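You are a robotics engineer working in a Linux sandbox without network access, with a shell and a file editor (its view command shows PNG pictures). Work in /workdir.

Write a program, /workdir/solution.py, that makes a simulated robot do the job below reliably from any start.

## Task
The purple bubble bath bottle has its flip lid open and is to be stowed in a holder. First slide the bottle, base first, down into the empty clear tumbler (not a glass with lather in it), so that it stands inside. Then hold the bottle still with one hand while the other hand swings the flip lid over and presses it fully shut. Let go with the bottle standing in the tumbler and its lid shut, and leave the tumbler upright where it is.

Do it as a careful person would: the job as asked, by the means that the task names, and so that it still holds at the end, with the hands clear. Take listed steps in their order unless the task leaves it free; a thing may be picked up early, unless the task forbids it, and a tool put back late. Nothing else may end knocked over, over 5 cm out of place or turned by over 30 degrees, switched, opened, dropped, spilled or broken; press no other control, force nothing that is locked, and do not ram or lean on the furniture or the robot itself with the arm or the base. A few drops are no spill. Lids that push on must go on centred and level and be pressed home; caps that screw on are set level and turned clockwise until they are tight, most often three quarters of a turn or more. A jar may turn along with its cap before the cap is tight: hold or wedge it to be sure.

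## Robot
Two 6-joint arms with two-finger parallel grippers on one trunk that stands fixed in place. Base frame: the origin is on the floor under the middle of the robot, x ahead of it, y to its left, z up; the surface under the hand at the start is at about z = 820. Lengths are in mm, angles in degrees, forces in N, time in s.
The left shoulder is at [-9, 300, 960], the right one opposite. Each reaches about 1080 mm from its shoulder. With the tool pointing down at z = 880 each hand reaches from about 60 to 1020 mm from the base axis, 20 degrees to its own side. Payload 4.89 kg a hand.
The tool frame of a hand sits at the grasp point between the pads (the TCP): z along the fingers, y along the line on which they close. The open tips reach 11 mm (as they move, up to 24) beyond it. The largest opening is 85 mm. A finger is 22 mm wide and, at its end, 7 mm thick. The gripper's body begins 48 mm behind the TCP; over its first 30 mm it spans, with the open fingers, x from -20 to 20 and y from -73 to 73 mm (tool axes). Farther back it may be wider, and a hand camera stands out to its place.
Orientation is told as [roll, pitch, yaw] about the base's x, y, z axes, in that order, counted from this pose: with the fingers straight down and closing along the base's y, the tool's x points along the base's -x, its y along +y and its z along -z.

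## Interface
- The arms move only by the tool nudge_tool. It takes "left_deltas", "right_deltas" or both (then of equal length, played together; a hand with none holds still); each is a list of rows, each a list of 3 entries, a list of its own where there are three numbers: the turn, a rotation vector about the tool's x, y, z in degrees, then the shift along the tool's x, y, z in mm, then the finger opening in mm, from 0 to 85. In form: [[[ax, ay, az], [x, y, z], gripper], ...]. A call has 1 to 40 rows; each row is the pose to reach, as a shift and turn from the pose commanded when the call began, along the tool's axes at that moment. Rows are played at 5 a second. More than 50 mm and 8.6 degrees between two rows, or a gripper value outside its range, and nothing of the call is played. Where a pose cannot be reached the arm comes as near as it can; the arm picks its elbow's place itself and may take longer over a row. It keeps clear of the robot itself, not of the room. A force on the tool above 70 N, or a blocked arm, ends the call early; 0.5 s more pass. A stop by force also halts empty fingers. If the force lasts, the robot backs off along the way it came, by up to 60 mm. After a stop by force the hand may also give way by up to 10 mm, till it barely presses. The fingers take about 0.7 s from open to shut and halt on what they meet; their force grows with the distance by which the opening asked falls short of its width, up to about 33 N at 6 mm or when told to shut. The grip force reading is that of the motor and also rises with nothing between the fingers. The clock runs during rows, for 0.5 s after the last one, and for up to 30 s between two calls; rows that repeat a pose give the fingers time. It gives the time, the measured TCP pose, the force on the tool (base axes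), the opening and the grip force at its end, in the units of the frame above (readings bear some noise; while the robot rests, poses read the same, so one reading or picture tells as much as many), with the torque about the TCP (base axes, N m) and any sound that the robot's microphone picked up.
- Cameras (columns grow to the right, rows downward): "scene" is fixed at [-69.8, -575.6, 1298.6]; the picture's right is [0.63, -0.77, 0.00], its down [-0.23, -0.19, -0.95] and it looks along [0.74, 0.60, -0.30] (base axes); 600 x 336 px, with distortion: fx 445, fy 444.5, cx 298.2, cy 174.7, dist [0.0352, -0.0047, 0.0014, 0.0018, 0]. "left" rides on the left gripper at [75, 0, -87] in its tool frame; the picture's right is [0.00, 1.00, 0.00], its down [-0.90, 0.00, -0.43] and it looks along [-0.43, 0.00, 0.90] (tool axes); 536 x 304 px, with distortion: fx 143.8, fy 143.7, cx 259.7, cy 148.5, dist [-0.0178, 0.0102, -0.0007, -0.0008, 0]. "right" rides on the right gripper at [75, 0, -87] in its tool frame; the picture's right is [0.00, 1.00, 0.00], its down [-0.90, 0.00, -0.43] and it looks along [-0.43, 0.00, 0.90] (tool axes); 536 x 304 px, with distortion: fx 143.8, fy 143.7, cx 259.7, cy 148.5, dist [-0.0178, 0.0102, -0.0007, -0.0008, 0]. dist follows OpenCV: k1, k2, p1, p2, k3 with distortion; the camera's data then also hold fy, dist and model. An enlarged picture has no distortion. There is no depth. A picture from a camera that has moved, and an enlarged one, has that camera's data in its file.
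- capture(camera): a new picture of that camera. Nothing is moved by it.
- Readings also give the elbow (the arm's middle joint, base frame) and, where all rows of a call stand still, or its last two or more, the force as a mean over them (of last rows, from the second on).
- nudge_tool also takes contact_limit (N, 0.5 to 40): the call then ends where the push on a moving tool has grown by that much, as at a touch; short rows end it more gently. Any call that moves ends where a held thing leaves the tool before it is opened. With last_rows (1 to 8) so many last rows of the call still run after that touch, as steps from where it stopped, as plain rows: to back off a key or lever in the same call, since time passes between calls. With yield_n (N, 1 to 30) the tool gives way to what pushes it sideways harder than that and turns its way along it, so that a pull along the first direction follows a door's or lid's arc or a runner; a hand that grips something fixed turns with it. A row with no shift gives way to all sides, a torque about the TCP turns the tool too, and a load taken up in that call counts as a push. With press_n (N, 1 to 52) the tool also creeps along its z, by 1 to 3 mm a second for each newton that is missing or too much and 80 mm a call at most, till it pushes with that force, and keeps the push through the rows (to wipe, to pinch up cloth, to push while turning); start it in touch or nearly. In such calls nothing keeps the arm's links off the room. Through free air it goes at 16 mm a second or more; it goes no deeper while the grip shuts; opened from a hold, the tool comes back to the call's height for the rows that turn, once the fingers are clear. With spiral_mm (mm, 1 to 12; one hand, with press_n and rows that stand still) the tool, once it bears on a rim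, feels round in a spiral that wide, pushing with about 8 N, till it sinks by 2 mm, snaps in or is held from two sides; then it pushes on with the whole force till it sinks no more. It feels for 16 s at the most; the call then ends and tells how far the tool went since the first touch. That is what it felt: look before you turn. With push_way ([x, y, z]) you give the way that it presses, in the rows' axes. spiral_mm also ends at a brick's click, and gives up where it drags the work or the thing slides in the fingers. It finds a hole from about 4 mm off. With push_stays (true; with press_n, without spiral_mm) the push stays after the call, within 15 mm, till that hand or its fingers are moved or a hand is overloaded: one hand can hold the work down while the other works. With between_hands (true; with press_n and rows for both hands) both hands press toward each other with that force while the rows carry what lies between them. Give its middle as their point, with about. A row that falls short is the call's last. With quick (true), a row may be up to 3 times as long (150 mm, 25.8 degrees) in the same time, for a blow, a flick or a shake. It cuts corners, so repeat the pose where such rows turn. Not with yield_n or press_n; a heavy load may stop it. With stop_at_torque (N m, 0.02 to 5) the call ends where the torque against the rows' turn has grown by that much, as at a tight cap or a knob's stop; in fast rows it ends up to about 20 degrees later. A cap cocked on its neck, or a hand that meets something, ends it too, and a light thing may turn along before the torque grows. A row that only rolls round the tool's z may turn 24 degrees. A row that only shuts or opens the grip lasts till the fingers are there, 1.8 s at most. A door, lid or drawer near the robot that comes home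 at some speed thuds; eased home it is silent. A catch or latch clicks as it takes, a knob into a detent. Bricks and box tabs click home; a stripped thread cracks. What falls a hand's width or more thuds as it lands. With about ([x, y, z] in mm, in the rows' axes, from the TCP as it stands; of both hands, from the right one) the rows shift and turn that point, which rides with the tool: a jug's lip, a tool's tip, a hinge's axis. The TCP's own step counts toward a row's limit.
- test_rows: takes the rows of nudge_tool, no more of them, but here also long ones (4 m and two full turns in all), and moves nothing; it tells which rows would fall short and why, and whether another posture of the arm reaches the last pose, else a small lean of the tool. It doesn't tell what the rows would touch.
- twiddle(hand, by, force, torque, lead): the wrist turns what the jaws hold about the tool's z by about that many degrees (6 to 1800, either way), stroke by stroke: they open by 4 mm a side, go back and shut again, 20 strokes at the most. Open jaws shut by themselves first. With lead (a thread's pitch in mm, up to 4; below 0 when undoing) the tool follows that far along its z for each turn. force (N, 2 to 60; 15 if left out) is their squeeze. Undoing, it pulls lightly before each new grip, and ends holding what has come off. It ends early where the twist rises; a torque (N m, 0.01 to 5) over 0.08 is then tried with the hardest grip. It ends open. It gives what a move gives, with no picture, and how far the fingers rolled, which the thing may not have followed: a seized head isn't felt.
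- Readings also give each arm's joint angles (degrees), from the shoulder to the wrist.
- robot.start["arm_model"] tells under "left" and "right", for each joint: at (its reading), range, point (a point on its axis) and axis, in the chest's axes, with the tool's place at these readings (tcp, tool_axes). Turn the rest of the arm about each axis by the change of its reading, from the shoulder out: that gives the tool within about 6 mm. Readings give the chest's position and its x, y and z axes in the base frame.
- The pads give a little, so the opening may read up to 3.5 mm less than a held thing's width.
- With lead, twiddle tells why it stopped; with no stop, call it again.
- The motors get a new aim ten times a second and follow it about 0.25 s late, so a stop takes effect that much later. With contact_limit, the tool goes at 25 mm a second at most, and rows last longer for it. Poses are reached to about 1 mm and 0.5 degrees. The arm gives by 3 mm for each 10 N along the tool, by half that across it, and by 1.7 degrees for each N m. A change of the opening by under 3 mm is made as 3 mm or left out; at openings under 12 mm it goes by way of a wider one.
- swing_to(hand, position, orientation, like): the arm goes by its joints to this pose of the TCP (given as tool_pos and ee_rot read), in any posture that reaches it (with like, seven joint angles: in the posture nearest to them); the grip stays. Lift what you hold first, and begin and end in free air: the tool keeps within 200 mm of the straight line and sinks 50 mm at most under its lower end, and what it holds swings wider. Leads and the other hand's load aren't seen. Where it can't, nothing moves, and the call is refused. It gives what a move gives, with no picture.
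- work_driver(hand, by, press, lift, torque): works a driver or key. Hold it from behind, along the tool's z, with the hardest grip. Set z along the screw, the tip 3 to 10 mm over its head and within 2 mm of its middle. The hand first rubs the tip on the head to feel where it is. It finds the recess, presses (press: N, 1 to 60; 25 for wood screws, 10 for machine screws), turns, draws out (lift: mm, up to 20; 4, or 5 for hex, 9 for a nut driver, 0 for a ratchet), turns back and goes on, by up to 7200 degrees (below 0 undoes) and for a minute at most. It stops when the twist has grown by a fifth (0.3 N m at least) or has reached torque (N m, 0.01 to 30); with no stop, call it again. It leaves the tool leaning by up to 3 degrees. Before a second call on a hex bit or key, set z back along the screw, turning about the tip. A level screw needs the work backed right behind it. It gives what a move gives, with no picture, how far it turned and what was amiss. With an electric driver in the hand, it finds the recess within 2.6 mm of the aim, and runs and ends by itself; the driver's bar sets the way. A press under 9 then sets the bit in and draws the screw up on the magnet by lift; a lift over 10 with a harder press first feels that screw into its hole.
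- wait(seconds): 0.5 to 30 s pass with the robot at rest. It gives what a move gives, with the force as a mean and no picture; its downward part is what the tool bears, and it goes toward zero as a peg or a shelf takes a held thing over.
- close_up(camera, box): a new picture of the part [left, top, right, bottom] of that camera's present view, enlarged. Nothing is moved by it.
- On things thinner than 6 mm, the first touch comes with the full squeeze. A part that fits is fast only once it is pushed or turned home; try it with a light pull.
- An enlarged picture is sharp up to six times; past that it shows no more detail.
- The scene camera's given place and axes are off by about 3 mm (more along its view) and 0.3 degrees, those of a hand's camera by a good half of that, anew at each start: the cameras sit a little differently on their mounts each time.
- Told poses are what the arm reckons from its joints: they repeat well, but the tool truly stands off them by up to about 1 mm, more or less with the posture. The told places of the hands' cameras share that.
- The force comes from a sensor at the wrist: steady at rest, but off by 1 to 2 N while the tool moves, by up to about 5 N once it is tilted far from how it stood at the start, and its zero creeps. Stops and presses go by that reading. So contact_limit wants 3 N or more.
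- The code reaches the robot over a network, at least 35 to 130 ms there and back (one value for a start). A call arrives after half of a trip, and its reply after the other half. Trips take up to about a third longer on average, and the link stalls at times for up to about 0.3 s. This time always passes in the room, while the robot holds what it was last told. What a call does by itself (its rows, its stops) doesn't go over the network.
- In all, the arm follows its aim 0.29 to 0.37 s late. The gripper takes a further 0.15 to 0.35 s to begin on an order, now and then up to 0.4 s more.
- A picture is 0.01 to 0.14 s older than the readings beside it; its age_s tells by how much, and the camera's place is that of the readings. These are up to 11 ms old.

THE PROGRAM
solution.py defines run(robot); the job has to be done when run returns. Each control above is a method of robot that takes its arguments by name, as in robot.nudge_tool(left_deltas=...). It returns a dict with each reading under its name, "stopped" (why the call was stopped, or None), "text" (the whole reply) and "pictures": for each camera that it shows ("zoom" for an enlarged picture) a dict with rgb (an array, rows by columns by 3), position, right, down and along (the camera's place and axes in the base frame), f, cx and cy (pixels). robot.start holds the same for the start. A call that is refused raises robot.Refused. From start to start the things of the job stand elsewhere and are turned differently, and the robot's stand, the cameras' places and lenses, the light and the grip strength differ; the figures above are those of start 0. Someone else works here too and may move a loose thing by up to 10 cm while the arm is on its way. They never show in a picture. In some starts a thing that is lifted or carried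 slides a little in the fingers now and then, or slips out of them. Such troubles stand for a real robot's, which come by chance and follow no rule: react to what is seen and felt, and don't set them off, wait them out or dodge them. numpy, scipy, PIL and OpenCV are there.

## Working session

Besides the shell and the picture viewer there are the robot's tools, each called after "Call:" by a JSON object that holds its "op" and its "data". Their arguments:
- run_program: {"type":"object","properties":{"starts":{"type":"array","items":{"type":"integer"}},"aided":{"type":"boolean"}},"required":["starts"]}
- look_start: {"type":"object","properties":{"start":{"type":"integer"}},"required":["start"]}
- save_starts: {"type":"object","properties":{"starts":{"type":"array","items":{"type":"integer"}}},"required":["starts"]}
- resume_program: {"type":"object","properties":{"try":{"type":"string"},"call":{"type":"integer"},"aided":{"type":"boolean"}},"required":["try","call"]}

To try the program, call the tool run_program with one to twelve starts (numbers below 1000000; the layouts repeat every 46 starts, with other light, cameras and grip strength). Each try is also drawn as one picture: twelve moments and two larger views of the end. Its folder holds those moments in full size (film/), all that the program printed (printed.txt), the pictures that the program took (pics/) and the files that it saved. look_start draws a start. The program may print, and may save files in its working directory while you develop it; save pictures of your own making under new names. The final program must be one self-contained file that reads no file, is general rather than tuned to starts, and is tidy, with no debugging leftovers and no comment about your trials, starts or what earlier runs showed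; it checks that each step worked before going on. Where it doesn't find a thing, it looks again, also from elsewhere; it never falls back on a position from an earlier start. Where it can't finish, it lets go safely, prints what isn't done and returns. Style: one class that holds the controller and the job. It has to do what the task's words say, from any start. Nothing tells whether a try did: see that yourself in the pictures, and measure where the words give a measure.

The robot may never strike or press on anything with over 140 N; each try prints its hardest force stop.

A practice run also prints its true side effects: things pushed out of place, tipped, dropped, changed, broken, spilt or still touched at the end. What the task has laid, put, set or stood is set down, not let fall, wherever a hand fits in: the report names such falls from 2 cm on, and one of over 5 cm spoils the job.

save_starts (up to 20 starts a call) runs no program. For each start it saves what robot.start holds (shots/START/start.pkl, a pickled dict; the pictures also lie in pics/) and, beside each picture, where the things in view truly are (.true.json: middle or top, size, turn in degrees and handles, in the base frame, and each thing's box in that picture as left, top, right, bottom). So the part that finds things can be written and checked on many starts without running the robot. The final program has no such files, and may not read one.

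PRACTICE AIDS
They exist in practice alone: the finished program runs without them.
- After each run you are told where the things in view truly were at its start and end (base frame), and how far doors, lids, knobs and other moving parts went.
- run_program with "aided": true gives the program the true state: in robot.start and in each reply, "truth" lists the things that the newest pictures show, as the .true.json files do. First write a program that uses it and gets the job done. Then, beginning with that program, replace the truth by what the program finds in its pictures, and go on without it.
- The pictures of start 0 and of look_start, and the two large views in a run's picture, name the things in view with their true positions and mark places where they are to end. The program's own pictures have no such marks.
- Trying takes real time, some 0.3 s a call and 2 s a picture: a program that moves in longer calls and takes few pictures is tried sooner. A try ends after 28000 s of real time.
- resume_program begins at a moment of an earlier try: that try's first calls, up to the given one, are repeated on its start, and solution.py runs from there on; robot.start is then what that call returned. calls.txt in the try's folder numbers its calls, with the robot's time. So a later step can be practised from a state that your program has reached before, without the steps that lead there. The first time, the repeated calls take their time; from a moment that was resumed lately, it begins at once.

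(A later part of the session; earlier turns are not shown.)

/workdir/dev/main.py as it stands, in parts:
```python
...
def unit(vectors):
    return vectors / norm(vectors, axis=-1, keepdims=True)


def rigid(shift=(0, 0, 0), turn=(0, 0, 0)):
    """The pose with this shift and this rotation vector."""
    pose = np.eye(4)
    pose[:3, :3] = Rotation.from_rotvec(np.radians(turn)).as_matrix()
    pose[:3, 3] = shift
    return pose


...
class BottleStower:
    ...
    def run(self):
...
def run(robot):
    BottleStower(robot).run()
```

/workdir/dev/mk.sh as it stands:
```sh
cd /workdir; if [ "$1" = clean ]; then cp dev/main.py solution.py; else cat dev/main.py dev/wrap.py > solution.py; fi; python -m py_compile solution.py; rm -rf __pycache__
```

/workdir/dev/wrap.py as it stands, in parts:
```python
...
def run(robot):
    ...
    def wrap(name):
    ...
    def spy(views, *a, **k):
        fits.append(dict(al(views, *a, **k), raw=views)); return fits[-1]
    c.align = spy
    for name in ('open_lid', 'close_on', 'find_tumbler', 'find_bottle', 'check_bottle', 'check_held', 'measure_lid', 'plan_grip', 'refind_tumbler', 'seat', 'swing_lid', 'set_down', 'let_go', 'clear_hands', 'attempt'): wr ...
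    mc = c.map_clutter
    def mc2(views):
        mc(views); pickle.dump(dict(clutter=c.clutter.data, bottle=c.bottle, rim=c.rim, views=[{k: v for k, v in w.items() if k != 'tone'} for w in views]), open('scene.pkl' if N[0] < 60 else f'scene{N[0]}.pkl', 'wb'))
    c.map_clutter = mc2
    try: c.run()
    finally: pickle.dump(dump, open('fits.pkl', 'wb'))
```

Call:
{"op": "run_program", "data": {"starts": [93,94,97,99,101,103,104,105,107,109,110,113], "aided": true}}

```text
start 93: the program ran to its end; ended at 188 s after 108 calls; force stops 0; side effects: none; picture: runs/036_start93/film.png
truly, at the start (base frame, mm): bubble bath bottle middle [825.0, 131.0, 908.0], turned -149.0 degrees; spare tumbler middle [559.0, -98.0, 866.0], turned -137.0 degrees; bubble bath bottle flip lid middle [840.0, 105.0, 1014.0], turned to 110.0 degrees (shut 0.0, open 150.0); lid middle [820.0, 241.0, 964.0], turned -135.0 degrees; deodorant can middle [820.0, 241.0, 897.0], turned -135.0 degrees; wall cabinet mirror door middle [762.0, 634.0, 1429.0], turned to 0.0 degrees (shut 0.0, open 105.0); white lid middle [870.0, -170.0, 1030.0], turned -105.0 degrees
truly, at the end (base frame, mm): bubble bath bottle middle [558.0, -97.0, 943.0], turned 179.0 degrees; spare tumbler middle [559.0, -97.0, 866.0], turned -137.0 degrees; bubble bath bottle flip lid middle [557.0, -96.0, 1036.0], turned to -0.0 degrees (shut 0.0, open 150.0)
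truly, parts that move: bubble bath bottle flip lid turns from 0 (shut) to 150 (open) degrees: 110 at the start, -0 to 110.3 on the way, -0 at the end; wall cabinet mirror door turns from 0 (shut) to 105 (open) degrees: 0 at the start, 0 to 0 on the way, 0 at the end; dish soap pump slides from 0 (shut) to 15 (open) mm: -0 at the start, -0 to -0 on the way, -0 at the end; top right drawer slides from 0 (shut) to 380 (open) mm: 0 at the start, 0 to 0 on the way, 0 at the end; top left drawer slides from 0 (shut) to 380 (open) mm: 0 at the start, 0 to 0 on the way, 0 at the end
Done: the bottle stands in the tumbler with its lid shut.

start 94: the program ran to its end; ended at 196 s after 111 calls; force stops 0; side effects: none; picture: runs/036_start94/film.png
truly, at the start (base frame, mm): bubble bath bottle middle [759.0, -57.0, 908.0], turned 3.0 degrees; spare tumbler middle [508.0, -223.0, 866.0], turned -145.0 degrees; bubble bath bottle flip lid middle [757.0, -27.0, 1014.0], turned to 110.0 degrees (shut 0.0, open 150.0); lid middle [742.0, 64.0, 964.0], turned -135.0 degrees; deodorant can middle [742.0, 64.0, 897.0], turned -135.0 degrees; white lid middle [870.0, -170.0, 1030.0], turned -105.0 degrees; tap lever middle [682.0, -744.0, 970.0], turned to -0.0 degrees (shut 0.0, open 25.0)
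truly, at the end (base frame, mm): bubble bath bottle middle [510.0, -222.0, 944.0], turned 0.0 degrees; spare tumbler middle [509.0, -223.0, 866.0], turned -146.0 degrees; bubble bath bottle flip lid middle [511.0, -222.0, 1036.0], turned to -0.0 degrees (shut 0.0, open 150.0)
truly, parts that move: bubble bath bottle flip lid turns from 0 (shut) to 150 (open) degrees: 110 at the start, -0 to 110.3 on the way, -0 at the end; tap lever turns from 0 (shut) to 25 (open) degrees: -0 at the start, -0 to -0 on the way, -0 at the end; wall cabinet mirror door turns from 0 (shut) to 105 (open) degrees: 0 at the start, 0 to 0 on the way, 0 at the end; dish soap pump slides from 0 (shut) to 15 (open) mm: -0 at the start, -0 to -0 on the way, -0 at the end; top right drawer slides from 0 (shut) to 380 (open) mm: 0 at the start, 0 to 0 on the way, 0 at the end; brown hair clip wing turns from 0 (shut) to 50 (open) degrees: -0 at the start, -0 to -0 on the way, -0 at the end; hair dryer switch slides from 0 (shut) to 22 (open) mm: -0 at the start, -0 to -0 on the way, -0 at the end
Done: the bottle stands in the tumbler with its lid shut.

start 97: the program ran to its end; ended at 190 s after 107 calls; force stops 0; side effects: none; picture: runs/036_start97/film.png
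truly, at the start (base frame, mm): bubble bath bottle middle [372.0, 472.0, 908.0], turned -45.0 degrees; spare tumbler middle [354.0, 284.0, 866.0], turned -100.0 degrees; bubble bath bottle flip lid middle [393.0, 493.0, 1014.0], turned to 110.0 degrees (shut 0.0, open 150.0); white lid middle [685.0, 495.0, 1030.0], turned -60.0 degrees; lid middle [395.0, 750.0, 964.0], turned -90.0 degrees; water bottle middle [685.0, 495.0, 926.0], turned -60.0 degrees; dish soap pump middle [773.0, 549.0, 991.0], slid to -0.0 (shut 0.0, open 15.0)
truly, at the end (base frame, mm): bubble bath bottle middle [357.0, 291.0, 941.0], turned -107.0 degrees; spare tumbler middle [354.0, 284.0, 866.0], turned -99.0 degrees; bubble bath bottle flip lid middle [359.0, 300.0, 1033.0], turned to -0.0 degrees (shut 0.0, open 150.0)
truly, parts that move: bubble bath bottle flip lid turns from 0 (shut) to 150 (open) degrees: 110 at the start, -0 to 110.3 on the way, -0 at the end; dish soap pump slides from 0 (shut) to 15 (open) mm: -0 at the start, -0 to -0 on the way, -0 at the end; foam soap pump slides from 0 (shut) to 15 (open) mm: -0 at the start, -0 to -0 on the way, -0 at the end; tap lever turns from 0 (shut) to 25 (open) degrees: -0 at the start, -0 to -0 on the way, -0 at the end; temperature lever turns from -45 (shut) to 45 (open) degrees: -3 at the start, -3 to -3 on the way, -3 at the end; socket lid turns from 0 (shut) to 100 (open) degrees: -0 at the start, -0 to -0 on the way, -0 at the end; top right drawer slides from 0 (shut) to 380 (open) mm: 0 at the start, 0 to 0 on the way, 0 at the end
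Done: the bottle stands in the tumbler with its lid shut.

start 99: the program ran to its end; ended at 203 s after 113 calls; force stops 0; side effects: none; picture: runs/036_start99/film.png
truly, at the start (base frame, mm): bubble bath bottle middle [572.0, -279.0, 908.0], turned 37.0 degrees; spare tumbler middle [522.0, -158.0, 866.0], turned -153.0 degrees; bubble bath bottle flip lid middle [554.0, -255.0, 1014.0], turned to 110.0 degrees (shut 0.0, open 150.0); tap lever middle [682.0, -744.0, 970.0], turned to -0.0 degrees (shut 0.0, open 25.0); temperature lever middle [692.0, -753.0, 953.0], turned to -3.0 degrees (shut -45.0, open 45.0)
truly, at the end (base frame, mm): bubble bath bottle middle [523.0, -157.0, 945.0], turned -1.0 degrees; spare tumbler middle [521.0, -158.0, 866.0], turned -150.0 degrees; bubble bath bottle flip lid middle [525.0, -157.0, 1038.0], turned to -0.0 degrees (shut 0.0, open 150.0)
truly, parts that move: bubble bath bottle flip lid turns from 0 (shut) to 150 (open) degrees: 110 at the start, -0 to 110.3 on the way, -0 at the end; tap lever turns from 0 (shut) to 25 (open) degrees: -0 at the start, -0 to -0 on the way, -0 at the end; temperature lever turns from -45 (shut) to 45 (open) degrees: -3 at the start, -3 to -3 on the way, -3 at the end; wall cabinet mirror door turns from 0 (shut) to 105 (open) degrees: 0 at the start, 0 to 0 on the way, 0 at the end; dish soap pump slides from 0 (shut) to 15 (open) mm: -0 at the start, -0 to -0 on the way, -0 at the end; top right drawer slides from 0 (shut) to 380 (open) mm: 0 at the start, 0 to 0 on the way, 0 at the end; brown hair clip wing turns from 0 (shut) to 50 (open) degrees: -0 at the start, -0 to -0 on the way, -0 at the end
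Done: the bottle stands in the tumbler with its lid shut.

start 101: the program ran to its end; ended at 192 s after 109 calls; force stops 0; side effects: none; picture: runs/036_start101/film.png
truly, at the start (base frame, mm): bubble bath bottle middle [644.0, -35.0, 908.0], turned 163.0 degrees; spare tumbler middle [537.0, -283.0, 866.0], turned 93.0 degrees; bubble bath bottle flip lid middle [635.0, -63.0, 1014.0], turned to 110.0 degrees (shut 0.0, open 150.0); white lid middle [834.0, -205.0, 1030.0], turned -105.0 degrees; lid middle [705.0, 26.0, 964.0], turned -135.0 degrees; water bottle middle [834.0, -205.0, 926.0], turned -105.0 degrees; deodorant can middle [705.0, 26.0, 897.0], turned -135.0 degrees
truly, at the end (base frame, mm): bubble bath bottle middle [538.0, -285.0, 945.0], turned 146.0 degrees; spare tumbler middle [537.0, -284.0, 866.0], turned 90.0 degrees; bubble bath bottle flip lid middle [540.0, -286.0, 1037.0], turned to -0.0 degrees (shut 0.0, open 150.0)
truly, parts that move: bubble bath bottle flip lid turns from 0 (shut) to 150 (open) degrees: 110 at the start, -0 to 110.3 on the way, -0 at the end; wall cabinet mirror door turns from 0 (shut) to 105 (open) degrees: 0 at the start, 0 to 0 on the way, 0 at the end; dish soap pump slides from 0 (shut) to 15 (open) mm: -0 at the start, -0 to -0 on the way, -0 at the end; top right drawer slides from 0 (shut) to 380 (open) mm: 0 at the start, 0 to 0 on the way, 0 at the end
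Done: the bottle stands in the tumbler with its lid shut.

start 103: the program ran to its end; ended at 315 s after 176 calls; force stops 0; side effects: none; picture: runs/036_start103/film.png
truly, at the start (base frame, mm): bubble bath bottle middle [687.0, -68.0, 908.0], turned -124.0 degrees; spare tumbler middle [405.0, -274.0, 866.0], turned -71.0 degrees; bubble bath bottle flip lid middle [712.0, -84.0, 1014.0], turned to 110.0 degrees (shut 0.0, open 150.0)
truly, at the end (base frame, mm): bubble bath bottle middle [408.0, -280.0, 941.0], turned -60.0 degrees; spare tumbler middle [405.0, -273.0, 866.0], turned -68.0 degrees; bubble bath bottle flip lid middle [412.0, -289.0, 1033.0], turned to -0.0 degrees (shut 0.0, open 150.0)
truly, parts that move: bubble bath bottle flip lid turns from 0 (shut) to 150 (open) degrees: 110 at the start, -0 to 110 on the way, -0 at the end; wall cabinet mirror door turns from 0 (shut) to 105 (open) degrees: 0 at the start, 0 to 0 on the way, 0 at the end; dish soap pump slides from 0 (shut) to 15 (open) mm: -0 at the start, -0 to -0 on the way, -0 at the end; top right drawer slides from 0 (shut) to 380 (open) mm: 0 at the start, 0 to 0 on the way, 0 at the end; brown hair clip wing turns from 0 (shut) to 50 (open) degrees: -0 at the start, -0 to -0 on the way, -0 at the end
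Setback: the bottle has slid too far in the fingers.
Done: the bottle stands in the tumbler with its lid shut.

start 104: the program ran to its end; ended at 185 s after 105 calls; force stops 0; side effects: none; picture: runs/036_start104/film.png
truly, at the start (base frame, mm): bubble bath bottle middle [415.0, 169.0, 908.0], turned 49.0 degrees; spare tumbler middle [366.0, 21.0, 866.0], turned -89.0 degrees; bubble bath bottle flip lid middle [392.0, 189.0, 1014.0], turned to 110.0 degrees (shut 0.0, open 150.0); white lid middle [685.0, 445.0, 1030.0], turned -60.0 degrees; lid middle [430.0, 585.0, 964.0], turned -90.0 degrees; water bottle middle [685.0, 445.0, 926.0], turned -60.0 degrees; dish soap pump middle [773.0, 499.0, 991.0], slid to -0.0 (shut 0.0, open 15.0); deodorant can middle [430.0, 585.0, 897.0], turned -90.0 degrees
truly, at the end (base frame, mm): bubble bath bottle middle [366.0, 22.0, 943.0], turned 85.0 degrees; spare tumbler middle [366.0, 22.0, 866.0], turned -87.0 degrees; bubble bath bottle flip lid middle [366.0, 22.0, 1036.0], turned to -0.0 degrees (shut 0.0, open 150.0); lid middle [430.0, 585.0, 964.0], turned -90.0 degrees
truly, parts that move: bubble bath bottle flip lid turns from 0 (shut) to 150 (open) degrees: 110 at the start, -0 to 110.3 on the way, -0 at the end; dish soap pump slides from 0 (shut) to 15 (open) mm: -0 at the start, -0 to -0 on the way, -0 at the end; tap lever turns from 0 (shut) to 25 (open) degrees: -0 at the start, -0 to -0 on the way, -0 at the end; temperature lever turns from -45 (shut) to 45 (open) degrees: -3 at the start, -3 to -3 on the way, -3 at the end; foam soap pump slides from 0 (shut) to 15 (open) mm: -0 at the start, -0 to -0 on the way, -0 at the end
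Done: the bottle stands in the tumbler with its lid shut.

start 105: the program ran to its end; ended at 252 s after 134 calls; force stops 0; side effects: none; picture: runs/036_start105/film.png
truly, at the start (base frame, mm): bubble bath bottle middle [873.0, 67.0, 908.0], turned 61.0 degrees; spare tumbler middle [608.0, -222.0, 866.0], turned 163.0 degrees; bubble bath bottle flip lid middle [847.0, 82.0, 1014.0], turned to 110.0 degrees (shut 0.0, open 150.0)
truly, at the end (base frame, mm): bubble bath bottle middle [608.0, -224.0, 944.0], turned 25.0 degrees; spare tumbler middle [608.0, -222.0, 866.0], turned 162.0 degrees; bubble bath bottle flip lid middle [609.0, -225.0, 1036.0], turned to -0.0 degrees (shut 0.0, open 150.0)
truly, parts that move: bubble bath bottle flip lid turns from 0 (shut) to 150 (open) degrees: 110 at the start, -0 to 110.4 on the way, -0 at the end; wall cabinet mirror door turns from 0 (shut) to 105 (open) degrees: 0 at the start, 0 to 0 on the way, 0 at the end; dish soap pump slides from 0 (shut) to 15 (open) mm: -0 at the start, -0 to -0 on the way, -0 at the end; top right drawer slides from 0 (shut) to 380 (open) mm: 0 at the start, 0 to 0 on the way, 0 at the end; top left drawer slides from 0 (shut) to 380 (open) mm: 0 at the start, 0 to 0 on the way, 0 at the end; brown hair clip wing turns from 0 (shut) to 50 (open) degrees: -0 at the start, -0 to -0 on the way, -0 at the end
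Done: the bottle stands in the tumbler with its lid shut.

start 107: the program ran to its end; ended at 205 s after 114 calls; force stops 0; side effects: none; picture: runs/036_start107/film.png
truly, at the start (base frame, mm): bubble bath bottle middle [899.0, 93.0, 908.0], turned 158.0 degrees; spare tumbler middle [588.0, 11.0, 866.0], turned 108.0 degrees; bubble bath bottle flip lid middle [888.0, 65.0, 1014.0], turned to 110.0 degrees (shut 0.0, open 150.0); white lid middle [870.0, -170.0, 1030.0], turned -105.0 degrees
truly, at the end (base frame, mm): bubble bath bottle middle [588.0, 12.0, 946.0], turned 108.0 degrees; spare tumbler middle [587.0, 10.0, 866.0], turned 105.0 degrees; bubble bath bottle flip lid middle [588.0, 13.0, 1038.0], turned to -0.0 degrees (shut 0.0, open 150.0)
truly, parts that move: bubble bath bottle flip lid turns from 0 (shut) to 150 (open) degrees: 110 at the start, -0 to 110.3 on the way, -0 at the end; wall cabinet mirror door turns from 0 (shut) to 105 (open) degrees: 0 at the start, 0 to 0 on the way, 0 at the end; dish soap pump slides from 0 (shut) to 15 (open) mm: -0 at the start, -0 to -0 on the way, -0 at the end; top right drawer slides from 0 (shut) to 380 (open) mm: 0 at the start, 0 to 0 on the way, 0 at the end; top left drawer slides from 0 (shut) to 380 (open) mm: 0 at the start, 0 to 0 on the way, 0 at the end
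Done: the bottle stands in the tumbler with its lid shut.

start 109: the program ran to its end; ended at 189 s after 108 calls; force stops 0; side effects: none; picture: runs/036_start109/film.png
truly, at the start (base frame, mm): bubble bath bottle middle [817.0, -78.0, 908.0], turned -66.0 degrees; spare tumbler middle [679.0, 0.0, 866.0], turned -52.0 degrees; bubble bath bottle flip lid middle [844.0, -66.0, 1014.0], turned to 110.0 degrees (shut 0.0, open 150.0); white lid middle [870.0, -240.0, 1030.0], turned -105.0 degrees
truly, at the end (base frame, mm): bubble bath bottle middle [684.0, -2.0, 941.0], turned -11.0 degrees; spare tumbler middle [678.0, 0.0, 866.0], turned -55.0 degrees; bubble bath bottle flip lid middle [691.0, -4.0, 1034.0], turned to -0.0 degrees (shut 0.0, open 150.0)
truly, parts that move: bubble bath bottle flip lid turns from 0 (shut) to 150 (open) degrees: 110 at the start, -0 to 110.3 on the way, -0 at the end; wall cabinet mirror door turns from 0 (shut) to 105 (open) degrees: 0 at the start, 0 to 0 on the way, 0 at the end; dish soap pump slides from 0 (shut) to 15 (open) mm: -0 at the start, -0 to -0 on the way, -0 at the end; top right drawer slides from 0 (shut) to 380 (open) mm: 0 at the start, 0 to 0 on the way, 0 at the end; top left drawer slides from 0 (shut) to 380 (open) mm: 0 at the start, 0 to 0 on the way, 0 at the end; brown hair clip wing turns from 0 (shut) to 50 (open) degrees: -0 at the start, -0 to -0 on the way, -0 at the end
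Done: the bottle stands in the tumbler with its lid shut.

start 110: the program ran to its end; ended at 191 s after 110 calls; force stops 0; side effects: none; picture: runs/036_start110/film.png
truly, at the start (base frame, mm): bubble bath bottle middle [563.0, 324.0, 908.0], turned -8.0 degrees; spare tumbler middle [552.0, 428.0, 866.0], turned 20.0 degrees; bubble bath bottle flip lid middle [567.0, 353.0, 1014.0], turned to 110.0 degrees (shut 0.0, open 150.0); lid middle [430.0, 661.0, 964.0], turned -90.0 degrees; deodorant can middle [430.0, 661.0, 897.0], turned -90.0 degrees; white lid middle [685.0, 495.0, 1030.0], turned -60.0 degrees
truly, at the end (base frame, mm): bubble bath bottle middle [552.0, 430.0, 944.0], turned -37.0 degrees; spare tumbler middle [551.0, 428.0, 866.0], turned 22.0 degrees; bubble bath bottle flip lid middle [553.0, 431.0, 1036.0], turned to -0.0 degrees (shut 0.0, open 150.0)
truly, parts that move: bubble bath bottle flip lid turns from 0 (shut) to 150 (open) degrees: 110 at the start, -0 to 110.3 on the way, -0 at the end; dish soap pump slides from 0 (shut) to 15 (open) mm: -0 at the start, -0 to -0 on the way, -0 at the end; foam soap pump slides from 0 (shut) to 15 (open) mm: -0 at the start, -0 to -0 on the way, -0 at the end; tap lever turns from 0 (shut) to 25 (open) degrees: -0 at the start, -0 to -0 on the way, -0 at the end; temperature lever turns from -45 (shut) to 45 (open) degrees: -3 at the start, -3 to -3 on the way, -3 at the end; socket lid turns from 0 (shut) to 100 (open) degrees: -0 at the start, -0 to -0 on the way, -0 at the end; brown hair clip wing turns from 0 (shut) to 50 (open) degrees: -0 at the start, -0 to -0 on the way, -0 at the end; drain stopper turns from 0 (shut) to 90 (open) degrees: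 90 at the start, 90 to 90 on the way, 90 at the end
Done: the bottle stands in the tumbler with its lid shut.

start 113: the program ran to its end; ended at 249 s after 130 calls; force stops 0; side effects: none; picture: runs/036_start113/film.png
truly, at the start (base frame, mm): bubble bath bottle middle [926.0, 52.0, 908.0], turned 94.0 degrees; spare tumbler middle [762.0, -15.0, 866.0], turned -15.0 degrees; bubble bath bottle flip lid middle [896.0, 50.0, 1014.0], turned to 110.0 degrees (shut 0.0, open 150.0); white lid middle [870.0, -240.0, 1030.0], turned -105.0 degrees
truly, at the end (base frame, mm): bubble bath bottle middle [764.0, -14.0, 945.0], turned 133.0 degrees; spare tumbler middle [762.0, -14.0, 866.0], turned -14.0 degrees; bubble bath bottle flip lid middle [766.0, -13.0, 1038.0], turned to -0.0 degrees (shut 0.0, open 150.0)
truly, parts that move: bubble bath bottle flip lid turns from 0 (shut) to 150 (open) degrees: 110 at the start, -0 to 110.4 on the way, -0 at the end; wall cabinet mirror door turns from 0 (shut) to 105 (open) degrees: 0 at the start, 0 to 0 on the way, 0 at the end; dish soap pump slides from 0 (shut) to 15 (open) mm: -0 at the start, -0 to -0 on the way, -0 at the end; top right drawer slides from 0 (shut) to 380 (open) mm: 0 at the start, 0 to 0 on the way, 0 at the end; top left drawer slides from 0 (shut) to 380 (open) mm: 0 at the start, 0 to 0 on the way, 0 at the end; hair dryer switch slides from 0 (shut) to 22 (open) mm: -0 at the start, -0 to -0 on the way, -0 at the end
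Done: the bottle stands in the tumbler with its lid shut.
```

```bash
cd /workdir; ls runs/*/log.txt | wc -l; python - <<'E'
import glob,re,numpy as np
for f in sorted(glob.glob('runs/*/log.txt')):
    for l in open(f):
        m=re.match(r'\s+!! #(\d+) (.*?) \[(.*?)\] (\S+) -> \[(.*?)\] (\S+) tilt (\S+)',l)
        if m:
            a=np.array(eval(m[3]));b=np.array(eval(m[5])); d=np.linalg.norm(a-b)
            if d>20 and float(m[7])<3 and abs(a[2]-b[2])<3: print(f.split('/')[1],m[1],m[2],a,b,round(d))
E
wc -l /tmp/dry_a.txt; grep -v "\[\] \[\] " /tmp/dry_a.txt | grep -v "\[\] \[('the bottle has slid too far in the f', 1)\] " | cut -c1-220
```

```text
84
54 /tmp/dry_a.txt
FAIL 313 st 10 mv 1 B [875 124] 6 T [842 -53] rows 1251 (127, 'arms travel/watch') [] [('there is no room to take hold of the', 6)] 6s
OK   325 st 0 mv 1 B [569  18] 71 T [ 507 -209] rows 523 (47, 'arms slide/swing_lid') ['IK slide/back_out'] [] 14s
```

```bash
cd /workdir; python - <<'E'
s=open('dev/wrap.py').read()
inj='''    rng = np.random.default_rng(int(abs(robot.start['left_tool_pos'][0]) * 10)); done = set()
    def shift(): return np.r_[unit(rng.normal(size=2)) * rng.choice([12, 30, 60, 95]), 0]
    th, ins = c.take_hold, c.insert
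    def th2():
        if 'b' not in done:
            done.add('b'); d = shift(); c.bottle = rigid(d) @ c.bottle; print('inject bottle', d.round())
        th()
    def ins2():
        if 't' not in done:
            done.add('t'); d = shift(); c.rim = c.rim + np.r_[d, 0]; print('inject tumbler', d.round())
        ins()
    c.take_hold, c.insert = th2, ins2
    try: c.run()
'''
open('/tmp/wrap_inj.py','w').write(s.replace("    try: c.run()\n",inj))
E
cat dev/main.py /tmp/wrap_inj.py > solution.py; python -m py_compile solution.py; rm -rf __pycache__
```

```text
(no output)
```

Call:
{"op": "run_program", "data": {"starts": [3,4,6,8,14,19,22,25], "aided": true}}

```text
start 3: the program ran to its end; ended at 348 s after 199 calls; force stops 0; side effects: none; picture: runs/037_start3/film.png
truly, at the start (base frame, mm): bubble bath bottle middle [794.0, 241.0, 908.0], turned -134.0 degrees; spare tumbler middle [513.0, -125.0, 866.0], turned -165.0 degrees; bubble bath bottle flip lid middle [815.0, 220.0, 1014.0], turned to 110.0 degrees (shut 0.0, open 150.0)
truly, at the end (base frame, mm): bubble bath bottle middle [515.0, -125.0, 945.0], turned -169.0 degrees; spare tumbler middle [511.0, -127.0, 866.0], turned -162.0 degrees; bubble bath bottle flip lid middle [518.0, -123.0, 1037.0], turned to -0.0 degrees (shut 0.0, open 150.0)
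truly, parts that move: bubble bath bottle flip lid turns from 0 (shut) to 150 (open) degrees: 110 at the start, -0 to 110.8 on the way, -0 at the end; wall cabinet mirror door turns from 0 (shut) to 105 (open) degrees: 0 at the start, 0 to 0 on the way, 0 at the end; dish soap pump slides from 0 (shut) to 15 (open) mm: -0 at the start, -0 to -0 on the way, -0 at the end; top right drawer slides from 0 (shut) to 380 (open) mm: 0 at the start, 0 to 0 on the way, 0 at the end; top left drawer slides from 0 (shut) to 380 (open) mm: 0 at the start, 0 to 0 on the way, 0 at the end
inject bottle [94. 13.  0.]
Setback: the bottle is not where it was.
inject tumbler [-77.  56.   0.]
Done: the bottle stands in the tumbler with its lid shut.

start 4: the program ran to its end; ended at 311 s after 179 calls; force stops 0; side effects: none; picture: runs/037_start4/film.png
truly, at the start (base frame, mm): bubble bath bottle middle [689.0, -155.0, 908.0], turned 141.0 degrees; spare tumbler middle [390.0, -420.0, 866.0], turned 16.0 degrees; bubble bath bottle flip lid middle [670.0, -178.0, 1014.0], turned to 110.0 degrees (shut 0.0, open 150.0)
truly, at the end (base frame, mm): bubble bath bottle middle [391.0, -421.0, 943.0], turned 49.0 degrees; spare tumbler middle [390.0, -421.0, 866.0], turned 15.0 degrees; bubble bath bottle flip lid middle [392.0, -423.0, 1036.0], turned to -0.0 degrees (shut 0.0, open 150.0)
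truly, parts that move: bubble bath bottle flip lid turns from 0 (shut) to 150 (open) degrees: 110 at the start, -0 to 110.4 on the way, -0 at the end; wall cabinet mirror door turns from 0 (shut) to 105 (open) degrees: 0 at the start, 0 to 0 on the way, 0 at the end; dish soap pump slides from 0 (shut) to 15 (open) mm: -0 at the start, -0 to -0 on the way, -0 at the end; top right drawer slides from 0 (shut) to 380 (open) mm: 0 at the start, 0 to 0 on the way, 0 at the end; brown hair clip wing turns from 0 (shut) to 50 (open) degrees: -0 at the start, -0 to -0 on the way, -0 at the end; tap lever turns from 0 (shut) to 25 (open) degrees: -0 at the start, -0 to -0 on the way, -0 at the end; temperature lever turns from -45 (shut) to 45 (open) degrees: -3 at the start, -3 to -3 on the way, -3 at the end; drain stopper turns from 0 (shut) to 90 (open) degrees: 90 at the start, 90 to 90 on the way, 90 at the end
inject bottle [-21.  21.   0.]
Setback: the bottle has been moved.
inject tumbler [-27. -54.   0.]
Done: the bottle stands in the tumbler with its lid shut.

start 6: the program ran to its end; ended at 299 s after 176 calls; force stops 0; side effects: none; picture: runs/037_start6/film.png
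truly, at the start (base frame, mm): bubble bath bottle middle [840.0, 58.0, 908.0], turned 127.0 degrees; spare tumbler middle [510.0, -112.0, 866.0], turned 122.0 degrees; bubble bath bottle flip lid middle [816.0, 40.0, 1014.0], turned to 110.0 degrees (shut 0.0, open 150.0); white lid middle [834.0, -205.0, 1030.0], turned -105.0 degrees; water bottle middle [834.0, -205.0, 926.0], turned -105.0 degrees
truly, at the end (base frame, mm): bubble bath bottle middle [511.0, -113.0, 943.0], turned 131.0 degrees; spare tumbler middle [510.0, -112.0, 866.0], turned 123.0 degrees; bubble bath bottle flip lid middle [512.0, -114.0, 1035.0], turned to -0.0 degrees (shut 0.0, open 150.0)
truly, parts that move: bubble bath bottle flip lid turns from 0 (shut) to 150 (open) degrees: 110 at the start, -0 to 110.3 on the way, -0 at the end; wall cabinet mirror door turns from 0 (shut) to 105 (open) degrees: 0 at the start, 0 to 0 on the way, 0 at the end; dish soap pump slides from 0 (shut) to 15 (open) mm: -0 at the start, -0 to -0 on the way, -0 at the end; top right drawer slides from 0 (shut) to 380 (open) mm: 0 at the start, 0 to 0 on the way, 0 at the end; top left drawer slides from 0 (shut) to 380 (open) mm: 0 at the start, 0 to 0 on the way, 0 at the end
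inject bottle [59. -9.  0.]
Setback: the bottle is not where it was.
inject tumbler [11.  5.  0.]
Done: the bottle stands in the tumbler with its lid shut.

start 8: the program ran to its end; ended at 330 s after 185 calls; force stops 0; side effects: none; picture: runs/037_start8/film.png
truly, at the start (base frame, mm): bubble bath bottle middle [573.0, 330.0, 908.0], turned -177.0 degrees; spare tumbler middle [430.0, 405.0, 866.0], turned -159.0 degrees; bubble bath bottle flip lid middle [575.0, 300.0, 1014.0], turned to 110.0 degrees (shut 0.0, open 150.0); white lid middle [685.0, 495.0, 1030.0], turned -60.0 degrees; lid middle [430.0, 661.0, 964.0], turned -90.0 degrees; deodorant can middle [430.0, 661.0, 897.0], turned -90.0 degrees; water bottle middle [685.0, 495.0, 926.0], turned -60.0 degrees; dish soap pump middle [773.0, 549.0, 991.0], slid to -0.0 (shut 0.0, open 15.0); paper bag middle [672.0, 697.0, 881.0]; dish soap bottle middle [775.0, 555.0, 889.0], turned -70.0 degrees; face cloth middle [677.0, 694.0, 833.0], its own corners [[618.0, 756.0, 825.0], [614.0, 747.0, 830.0], [599.0, 737.0, 832.0], [620.0, 756.0, 840.0]], 28% lying open
truly, at the end (base frame, mm): bubble bath bottle middle [431.0, 406.0, 944.0], turned -118.0 degrees; spare tumbler middle [430.0, 405.0, 866.0], turned -160.0 degrees; bubble bath bottle flip lid middle [432.0, 407.0, 1036.0], turned to -0.0 degrees (shut 0.0, open 150.0)
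truly, parts that move: bubble bath bottle flip lid turns from 0 (shut) to 150 (open) degrees: 110 at the start, -0 to 110.4 on the way, -0 at the end; dish soap pump slides from 0 (shut) to 15 (open) mm: -0 at the start, -0 to -0 on the way, -0 at the end; foam soap pump slides from 0 (shut) to 15 (open) mm: -0 at the start, -0 to -0 on the way, -0 at the end; tap lever turns from 0 (shut) to 25 (open) degrees: -0 at the start, -0 to -0 on the way, -0 at the end; temperature lever turns from -45 (shut) to 45 (open) degrees: -3 at the start, -3 to -3 on the way, -3 at the end; socket lid turns from 0 (shut) to 100 (open) degrees: -0 at the start, -0 to -0 on the way, -0 at the end; brown hair clip wing turns from 0 (shut) to 50 (open) degrees: -0 at the start, -0 to -0 on the way, -0 at the end
inject bottle [-57.  20.   0.]
Setback: the bottle is not where it was.
inject tumbler [60.  4.  0.]
Done: the bottle stands in the tumbler with its lid shut.

start 14: the program ran to its end; ended at 302 s after 159 calls; force stops 0; side effects: none; picture: runs/037_start14/film.png
truly, at the start (base frame, mm): bubble bath bottle middle [735.0, -98.0, 908.0], turned -109.0 degrees; spare tumbler middle [409.0, -253.0, 866.0], turned -116.0 degrees; bubble bath bottle flip lid middle [763.0, -108.0, 1014.0], turned to 110.0 degrees (shut 0.0, open 150.0); lid middle [821.0, 142.0, 964.0], turned -135.0 degrees
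truly, at the end (base frame, mm): bubble bath bottle middle [409.0, -254.0, 944.0], turned -120.0 degrees; spare tumbler middle [409.0, -253.0, 866.0], turned -113.0 degrees; bubble bath bottle flip lid middle [408.0, -255.0, 1037.0], turned to -0.0 degrees (shut 0.0, open 150.0)
truly, parts that move: bubble bath bottle flip lid turns from 0 (shut) to 150 (open) degrees: 110 at the start, -0 to 110.3 on the way, -0 at the end; wall cabinet mirror door turns from 0 (shut) to 105 (open) degrees: 0 at the start, 0 to 0 on the way, 0 at the end; dish soap pump slides from 0 (shut) to 15 (open) mm: -0 at the start, -0 to -0 on the way, -0 at the end; top right drawer slides from 0 (shut) to 380 (open) mm: 0 at the start, 0 to 0 on the way, 0 at the end; brown hair clip wing turns from 0 (shut) to 50 (open) degrees: -0 at the start, -0 to -0 on the way, -0 at the end; hair dryer switch slides from 0 (shut) to 22 (open) mm: -0 at the start, -0 to -0 on the way, -0 at the end
inject bottle [-71.  63.   0.]
Setback: the bottle is not where it was.
inject tumbler [12. -1.  0.]
Done: the bottle stands in the tumbler with its lid shut.

start 19: the program ran to its end; ended at 208 s after 127 calls; force stops 0; side effects: none; picture: runs/037_start19/film.png
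truly, at the start (base frame, mm): bubble bath bottle middle [653.0, -85.0, 908.0], turned -99.0 degrees; spare tumbler middle [767.0, 0.0, 866.0], turned 129.0 degrees; bubble bath bottle flip lid middle [682.0, -90.0, 1014.0], turned to 110.0 degrees (shut 0.0, open 150.0); lid middle [812.0, 248.0, 964.0], turned -135.0 degrees; white lid middle [870.0, -170.0, 1030.0], turned -105.0 degrees
truly, at the end (base frame, mm): bubble bath bottle middle [767.0, -2.0, 943.0], turned -47.0 degrees; spare tumbler middle [766.0, 0.0, 866.0], turned 126.0 degrees; bubble bath bottle flip lid middle [768.0, -5.0, 1036.0], turned to -0.0 degrees (shut 0.0, open 150.0)
truly, parts that move: bubble bath bottle flip lid turns from 0 (shut) to 150 (open) degrees: 110 at the start, -0 to 110.4 on the way, -0 at the end; wall cabinet mirror door turns from 0 (shut) to 105 (open) degrees: 0 at the start, 0 to 0 on the way, 0 at the end; dish soap pump slides from 0 (shut) to 15 (open) mm: -0 at the start, -0 to -0 on the way, -0 at the end; top right drawer slides from 0 (shut) to 380 (open) mm: 0 at the start, 0 to 0 on the way, 0 at the end; brown hair clip wing turns from 0 (shut) to 50 (open) degrees: -0 at the start, -0 to -0 on the way, -0 at the end
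inject bottle [  2. -12.   0.]
inject tumbler [-71. -63.   0.]
Done: the bottle stands in the tumbler with its lid shut.

start 22: the program ran to its end; ended at 348 s after 181 calls; force stops 0; side effects: none; picture: runs/037_start22/film.png
truly, at the start (base frame, mm): bubble bath bottle middle [678.0, -158.0, 908.0], turned -5.0 degrees; spare tumbler middle [753.0, 12.0, 866.0], turned 125.0 degrees; bubble bath bottle flip lid middle [681.0, -128.0, 1014.0], turned to 110.0 degrees (shut 0.0, open 150.0); lid middle [844.0, 166.0, 964.0], turned -135.0 degrees
truly, at the end (base frame, mm): bubble bath bottle middle [753.0, 14.0, 944.0], turned 26.0 degrees; spare tumbler middle [753.0, 14.0, 866.0], turned 122.0 degrees; bubble bath bottle flip lid middle [753.0, 13.0, 1037.0], turned to -0.0 degrees (shut 0.0, open 150.0)
truly, parts that move: bubble bath bottle flip lid turns from 0 (shut) to 150 (open) degrees: 110 at the start, -0 to 110.4 on the way, -0 at the end; wall cabinet mirror door turns from 0 (shut) to 105 (open) degrees: 0 at the start, 0 to 0 on the way, 0 at the end; dish soap pump slides from 0 (shut) to 15 (open) mm: -0 at the start, -0 to -0 on the way, -0 at the end; top right drawer slides from 0 (shut) to 380 (open) mm: 0 at the start, 0 to 0 on the way, 0 at the end; brown hair clip wing turns from 0 (shut) to 50 (open) degrees: -0 at the start, -0 to -0 on the way, -0 at the end
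inject bottle [-12. -27.   0.]
Setback: the bottle has been moved.
inject tumbler [60.  3.  0.]
Done: the bottle stands in the tumbler with its lid shut.

start 25: the program ran to its end; ended at 299 s after 178 calls; force stops 0; side effects: none; picture: runs/037_start25/film.png
truly, at the start (base frame, mm): bubble bath bottle middle [867.0, 28.0, 908.0], turned -13.0 degrees; spare tumbler middle [666.0, -38.0, 866.0], turned 143.0 degrees; bubble bath bottle flip lid middle [873.0, 58.0, 1014.0], turned to 110.0 degrees (shut 0.0, open 150.0)
truly, at the end (base frame, mm): bubble bath bottle middle [668.0, -41.0, 944.0], turned -39.0 degrees; spare tumbler middle [665.0, -37.0, 866.0], turned 147.0 degrees; bubble bath bottle flip lid middle [671.0, -47.0, 1036.0], turned to -0.0 degrees (shut 0.0, open 150.0)
truly, parts that move: bubble bath bottle flip lid turns from 0 (shut) to 150 (open) degrees: 110 at the start, -0 to 110.4 on the way, -0 at the end; wall cabinet mirror door turns from 0 (shut) to 105 (open) degrees: 0 at the start, 0 to 0 on the way, 0 at the end; dish soap pump slides from 0 (shut) to 15 (open) mm: -0 at the start, -0 to -0 on the way, -0 at the end; top right drawer slides from 0 (shut) to 380 (open) mm: 0 at the start, 0 to 0 on the way, 0 at the end; brown hair clip wing turns from 0 (shut) to 50 (open) degrees: -0 at the start, -0 to -0 on the way, -0 at the end; top left drawer slides from 0 (shut) to 380 (open) mm: 0 at the start, 0 to 0 on the way, 0 at the end; hair dryer switch slides from 0 (shut) to 22 (open) mm: -0 at the start, -0 to -0 on the way, -0 at the end
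inject bottle [23. 19.  0.]
Setback: the bottle has been moved.
inject tumbler [-16.  25.   0.]
Done: the bottle stands in the tumbler with its lid shut.
```

```bash
cd /workdir; pkill -f dry.py; wc -l /tmp/dry_a.txt; grep FAIL /tmp/dry_a.txt | cut -c1-160; cp dev/main.py dev/main_037.py; sh dev/mk.sh clean; cmp solution.py dev/main.py && grep -n "truth\|pickle\|open(" solution.py; grep -n "#" solution.py | cut -c1-150
```

```text
100 /tmp/dry_a.txt
FAIL 313 st 10 mv 1 B [875 124] 6 T [842 -53] rows 1251 (127, 'arms travel/watch') [] [('there is no room to take hold of the', 6)] 6s
22:# Robot
33:# Places to look from and to wait at: x, distance to the hand's own side, z, dip of the fingers
37:# Heights to rise to at the start of a way and to come down from at its end
40:# Walls are not looked for, so the arms keep behind a fence, which gives way only where the work lies far out:
41:# the bearings of its sides, their least distance from the robot, and their least distance beyond the work
45:# Bottle: height, half width and half thickness; labels: from and to which angle and height
55:# Grips in the bottle's frame: height, bearing, dip and roll
59:# Tumbler
142:    # ------------------------------------------------------------------ shapes
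254:    # ------------------------------------------------------------------ moving
417:    # ------------------------------------------------------------------ pictures
494:    # ------------------------------------------------------------------ fitting shapes to pictures
629:    # ------------------------------------------------------------------ finding things
826:    # ------------------------------------------------------------------ planning
1030:    # ------------------------------------------------------------------ the job
```

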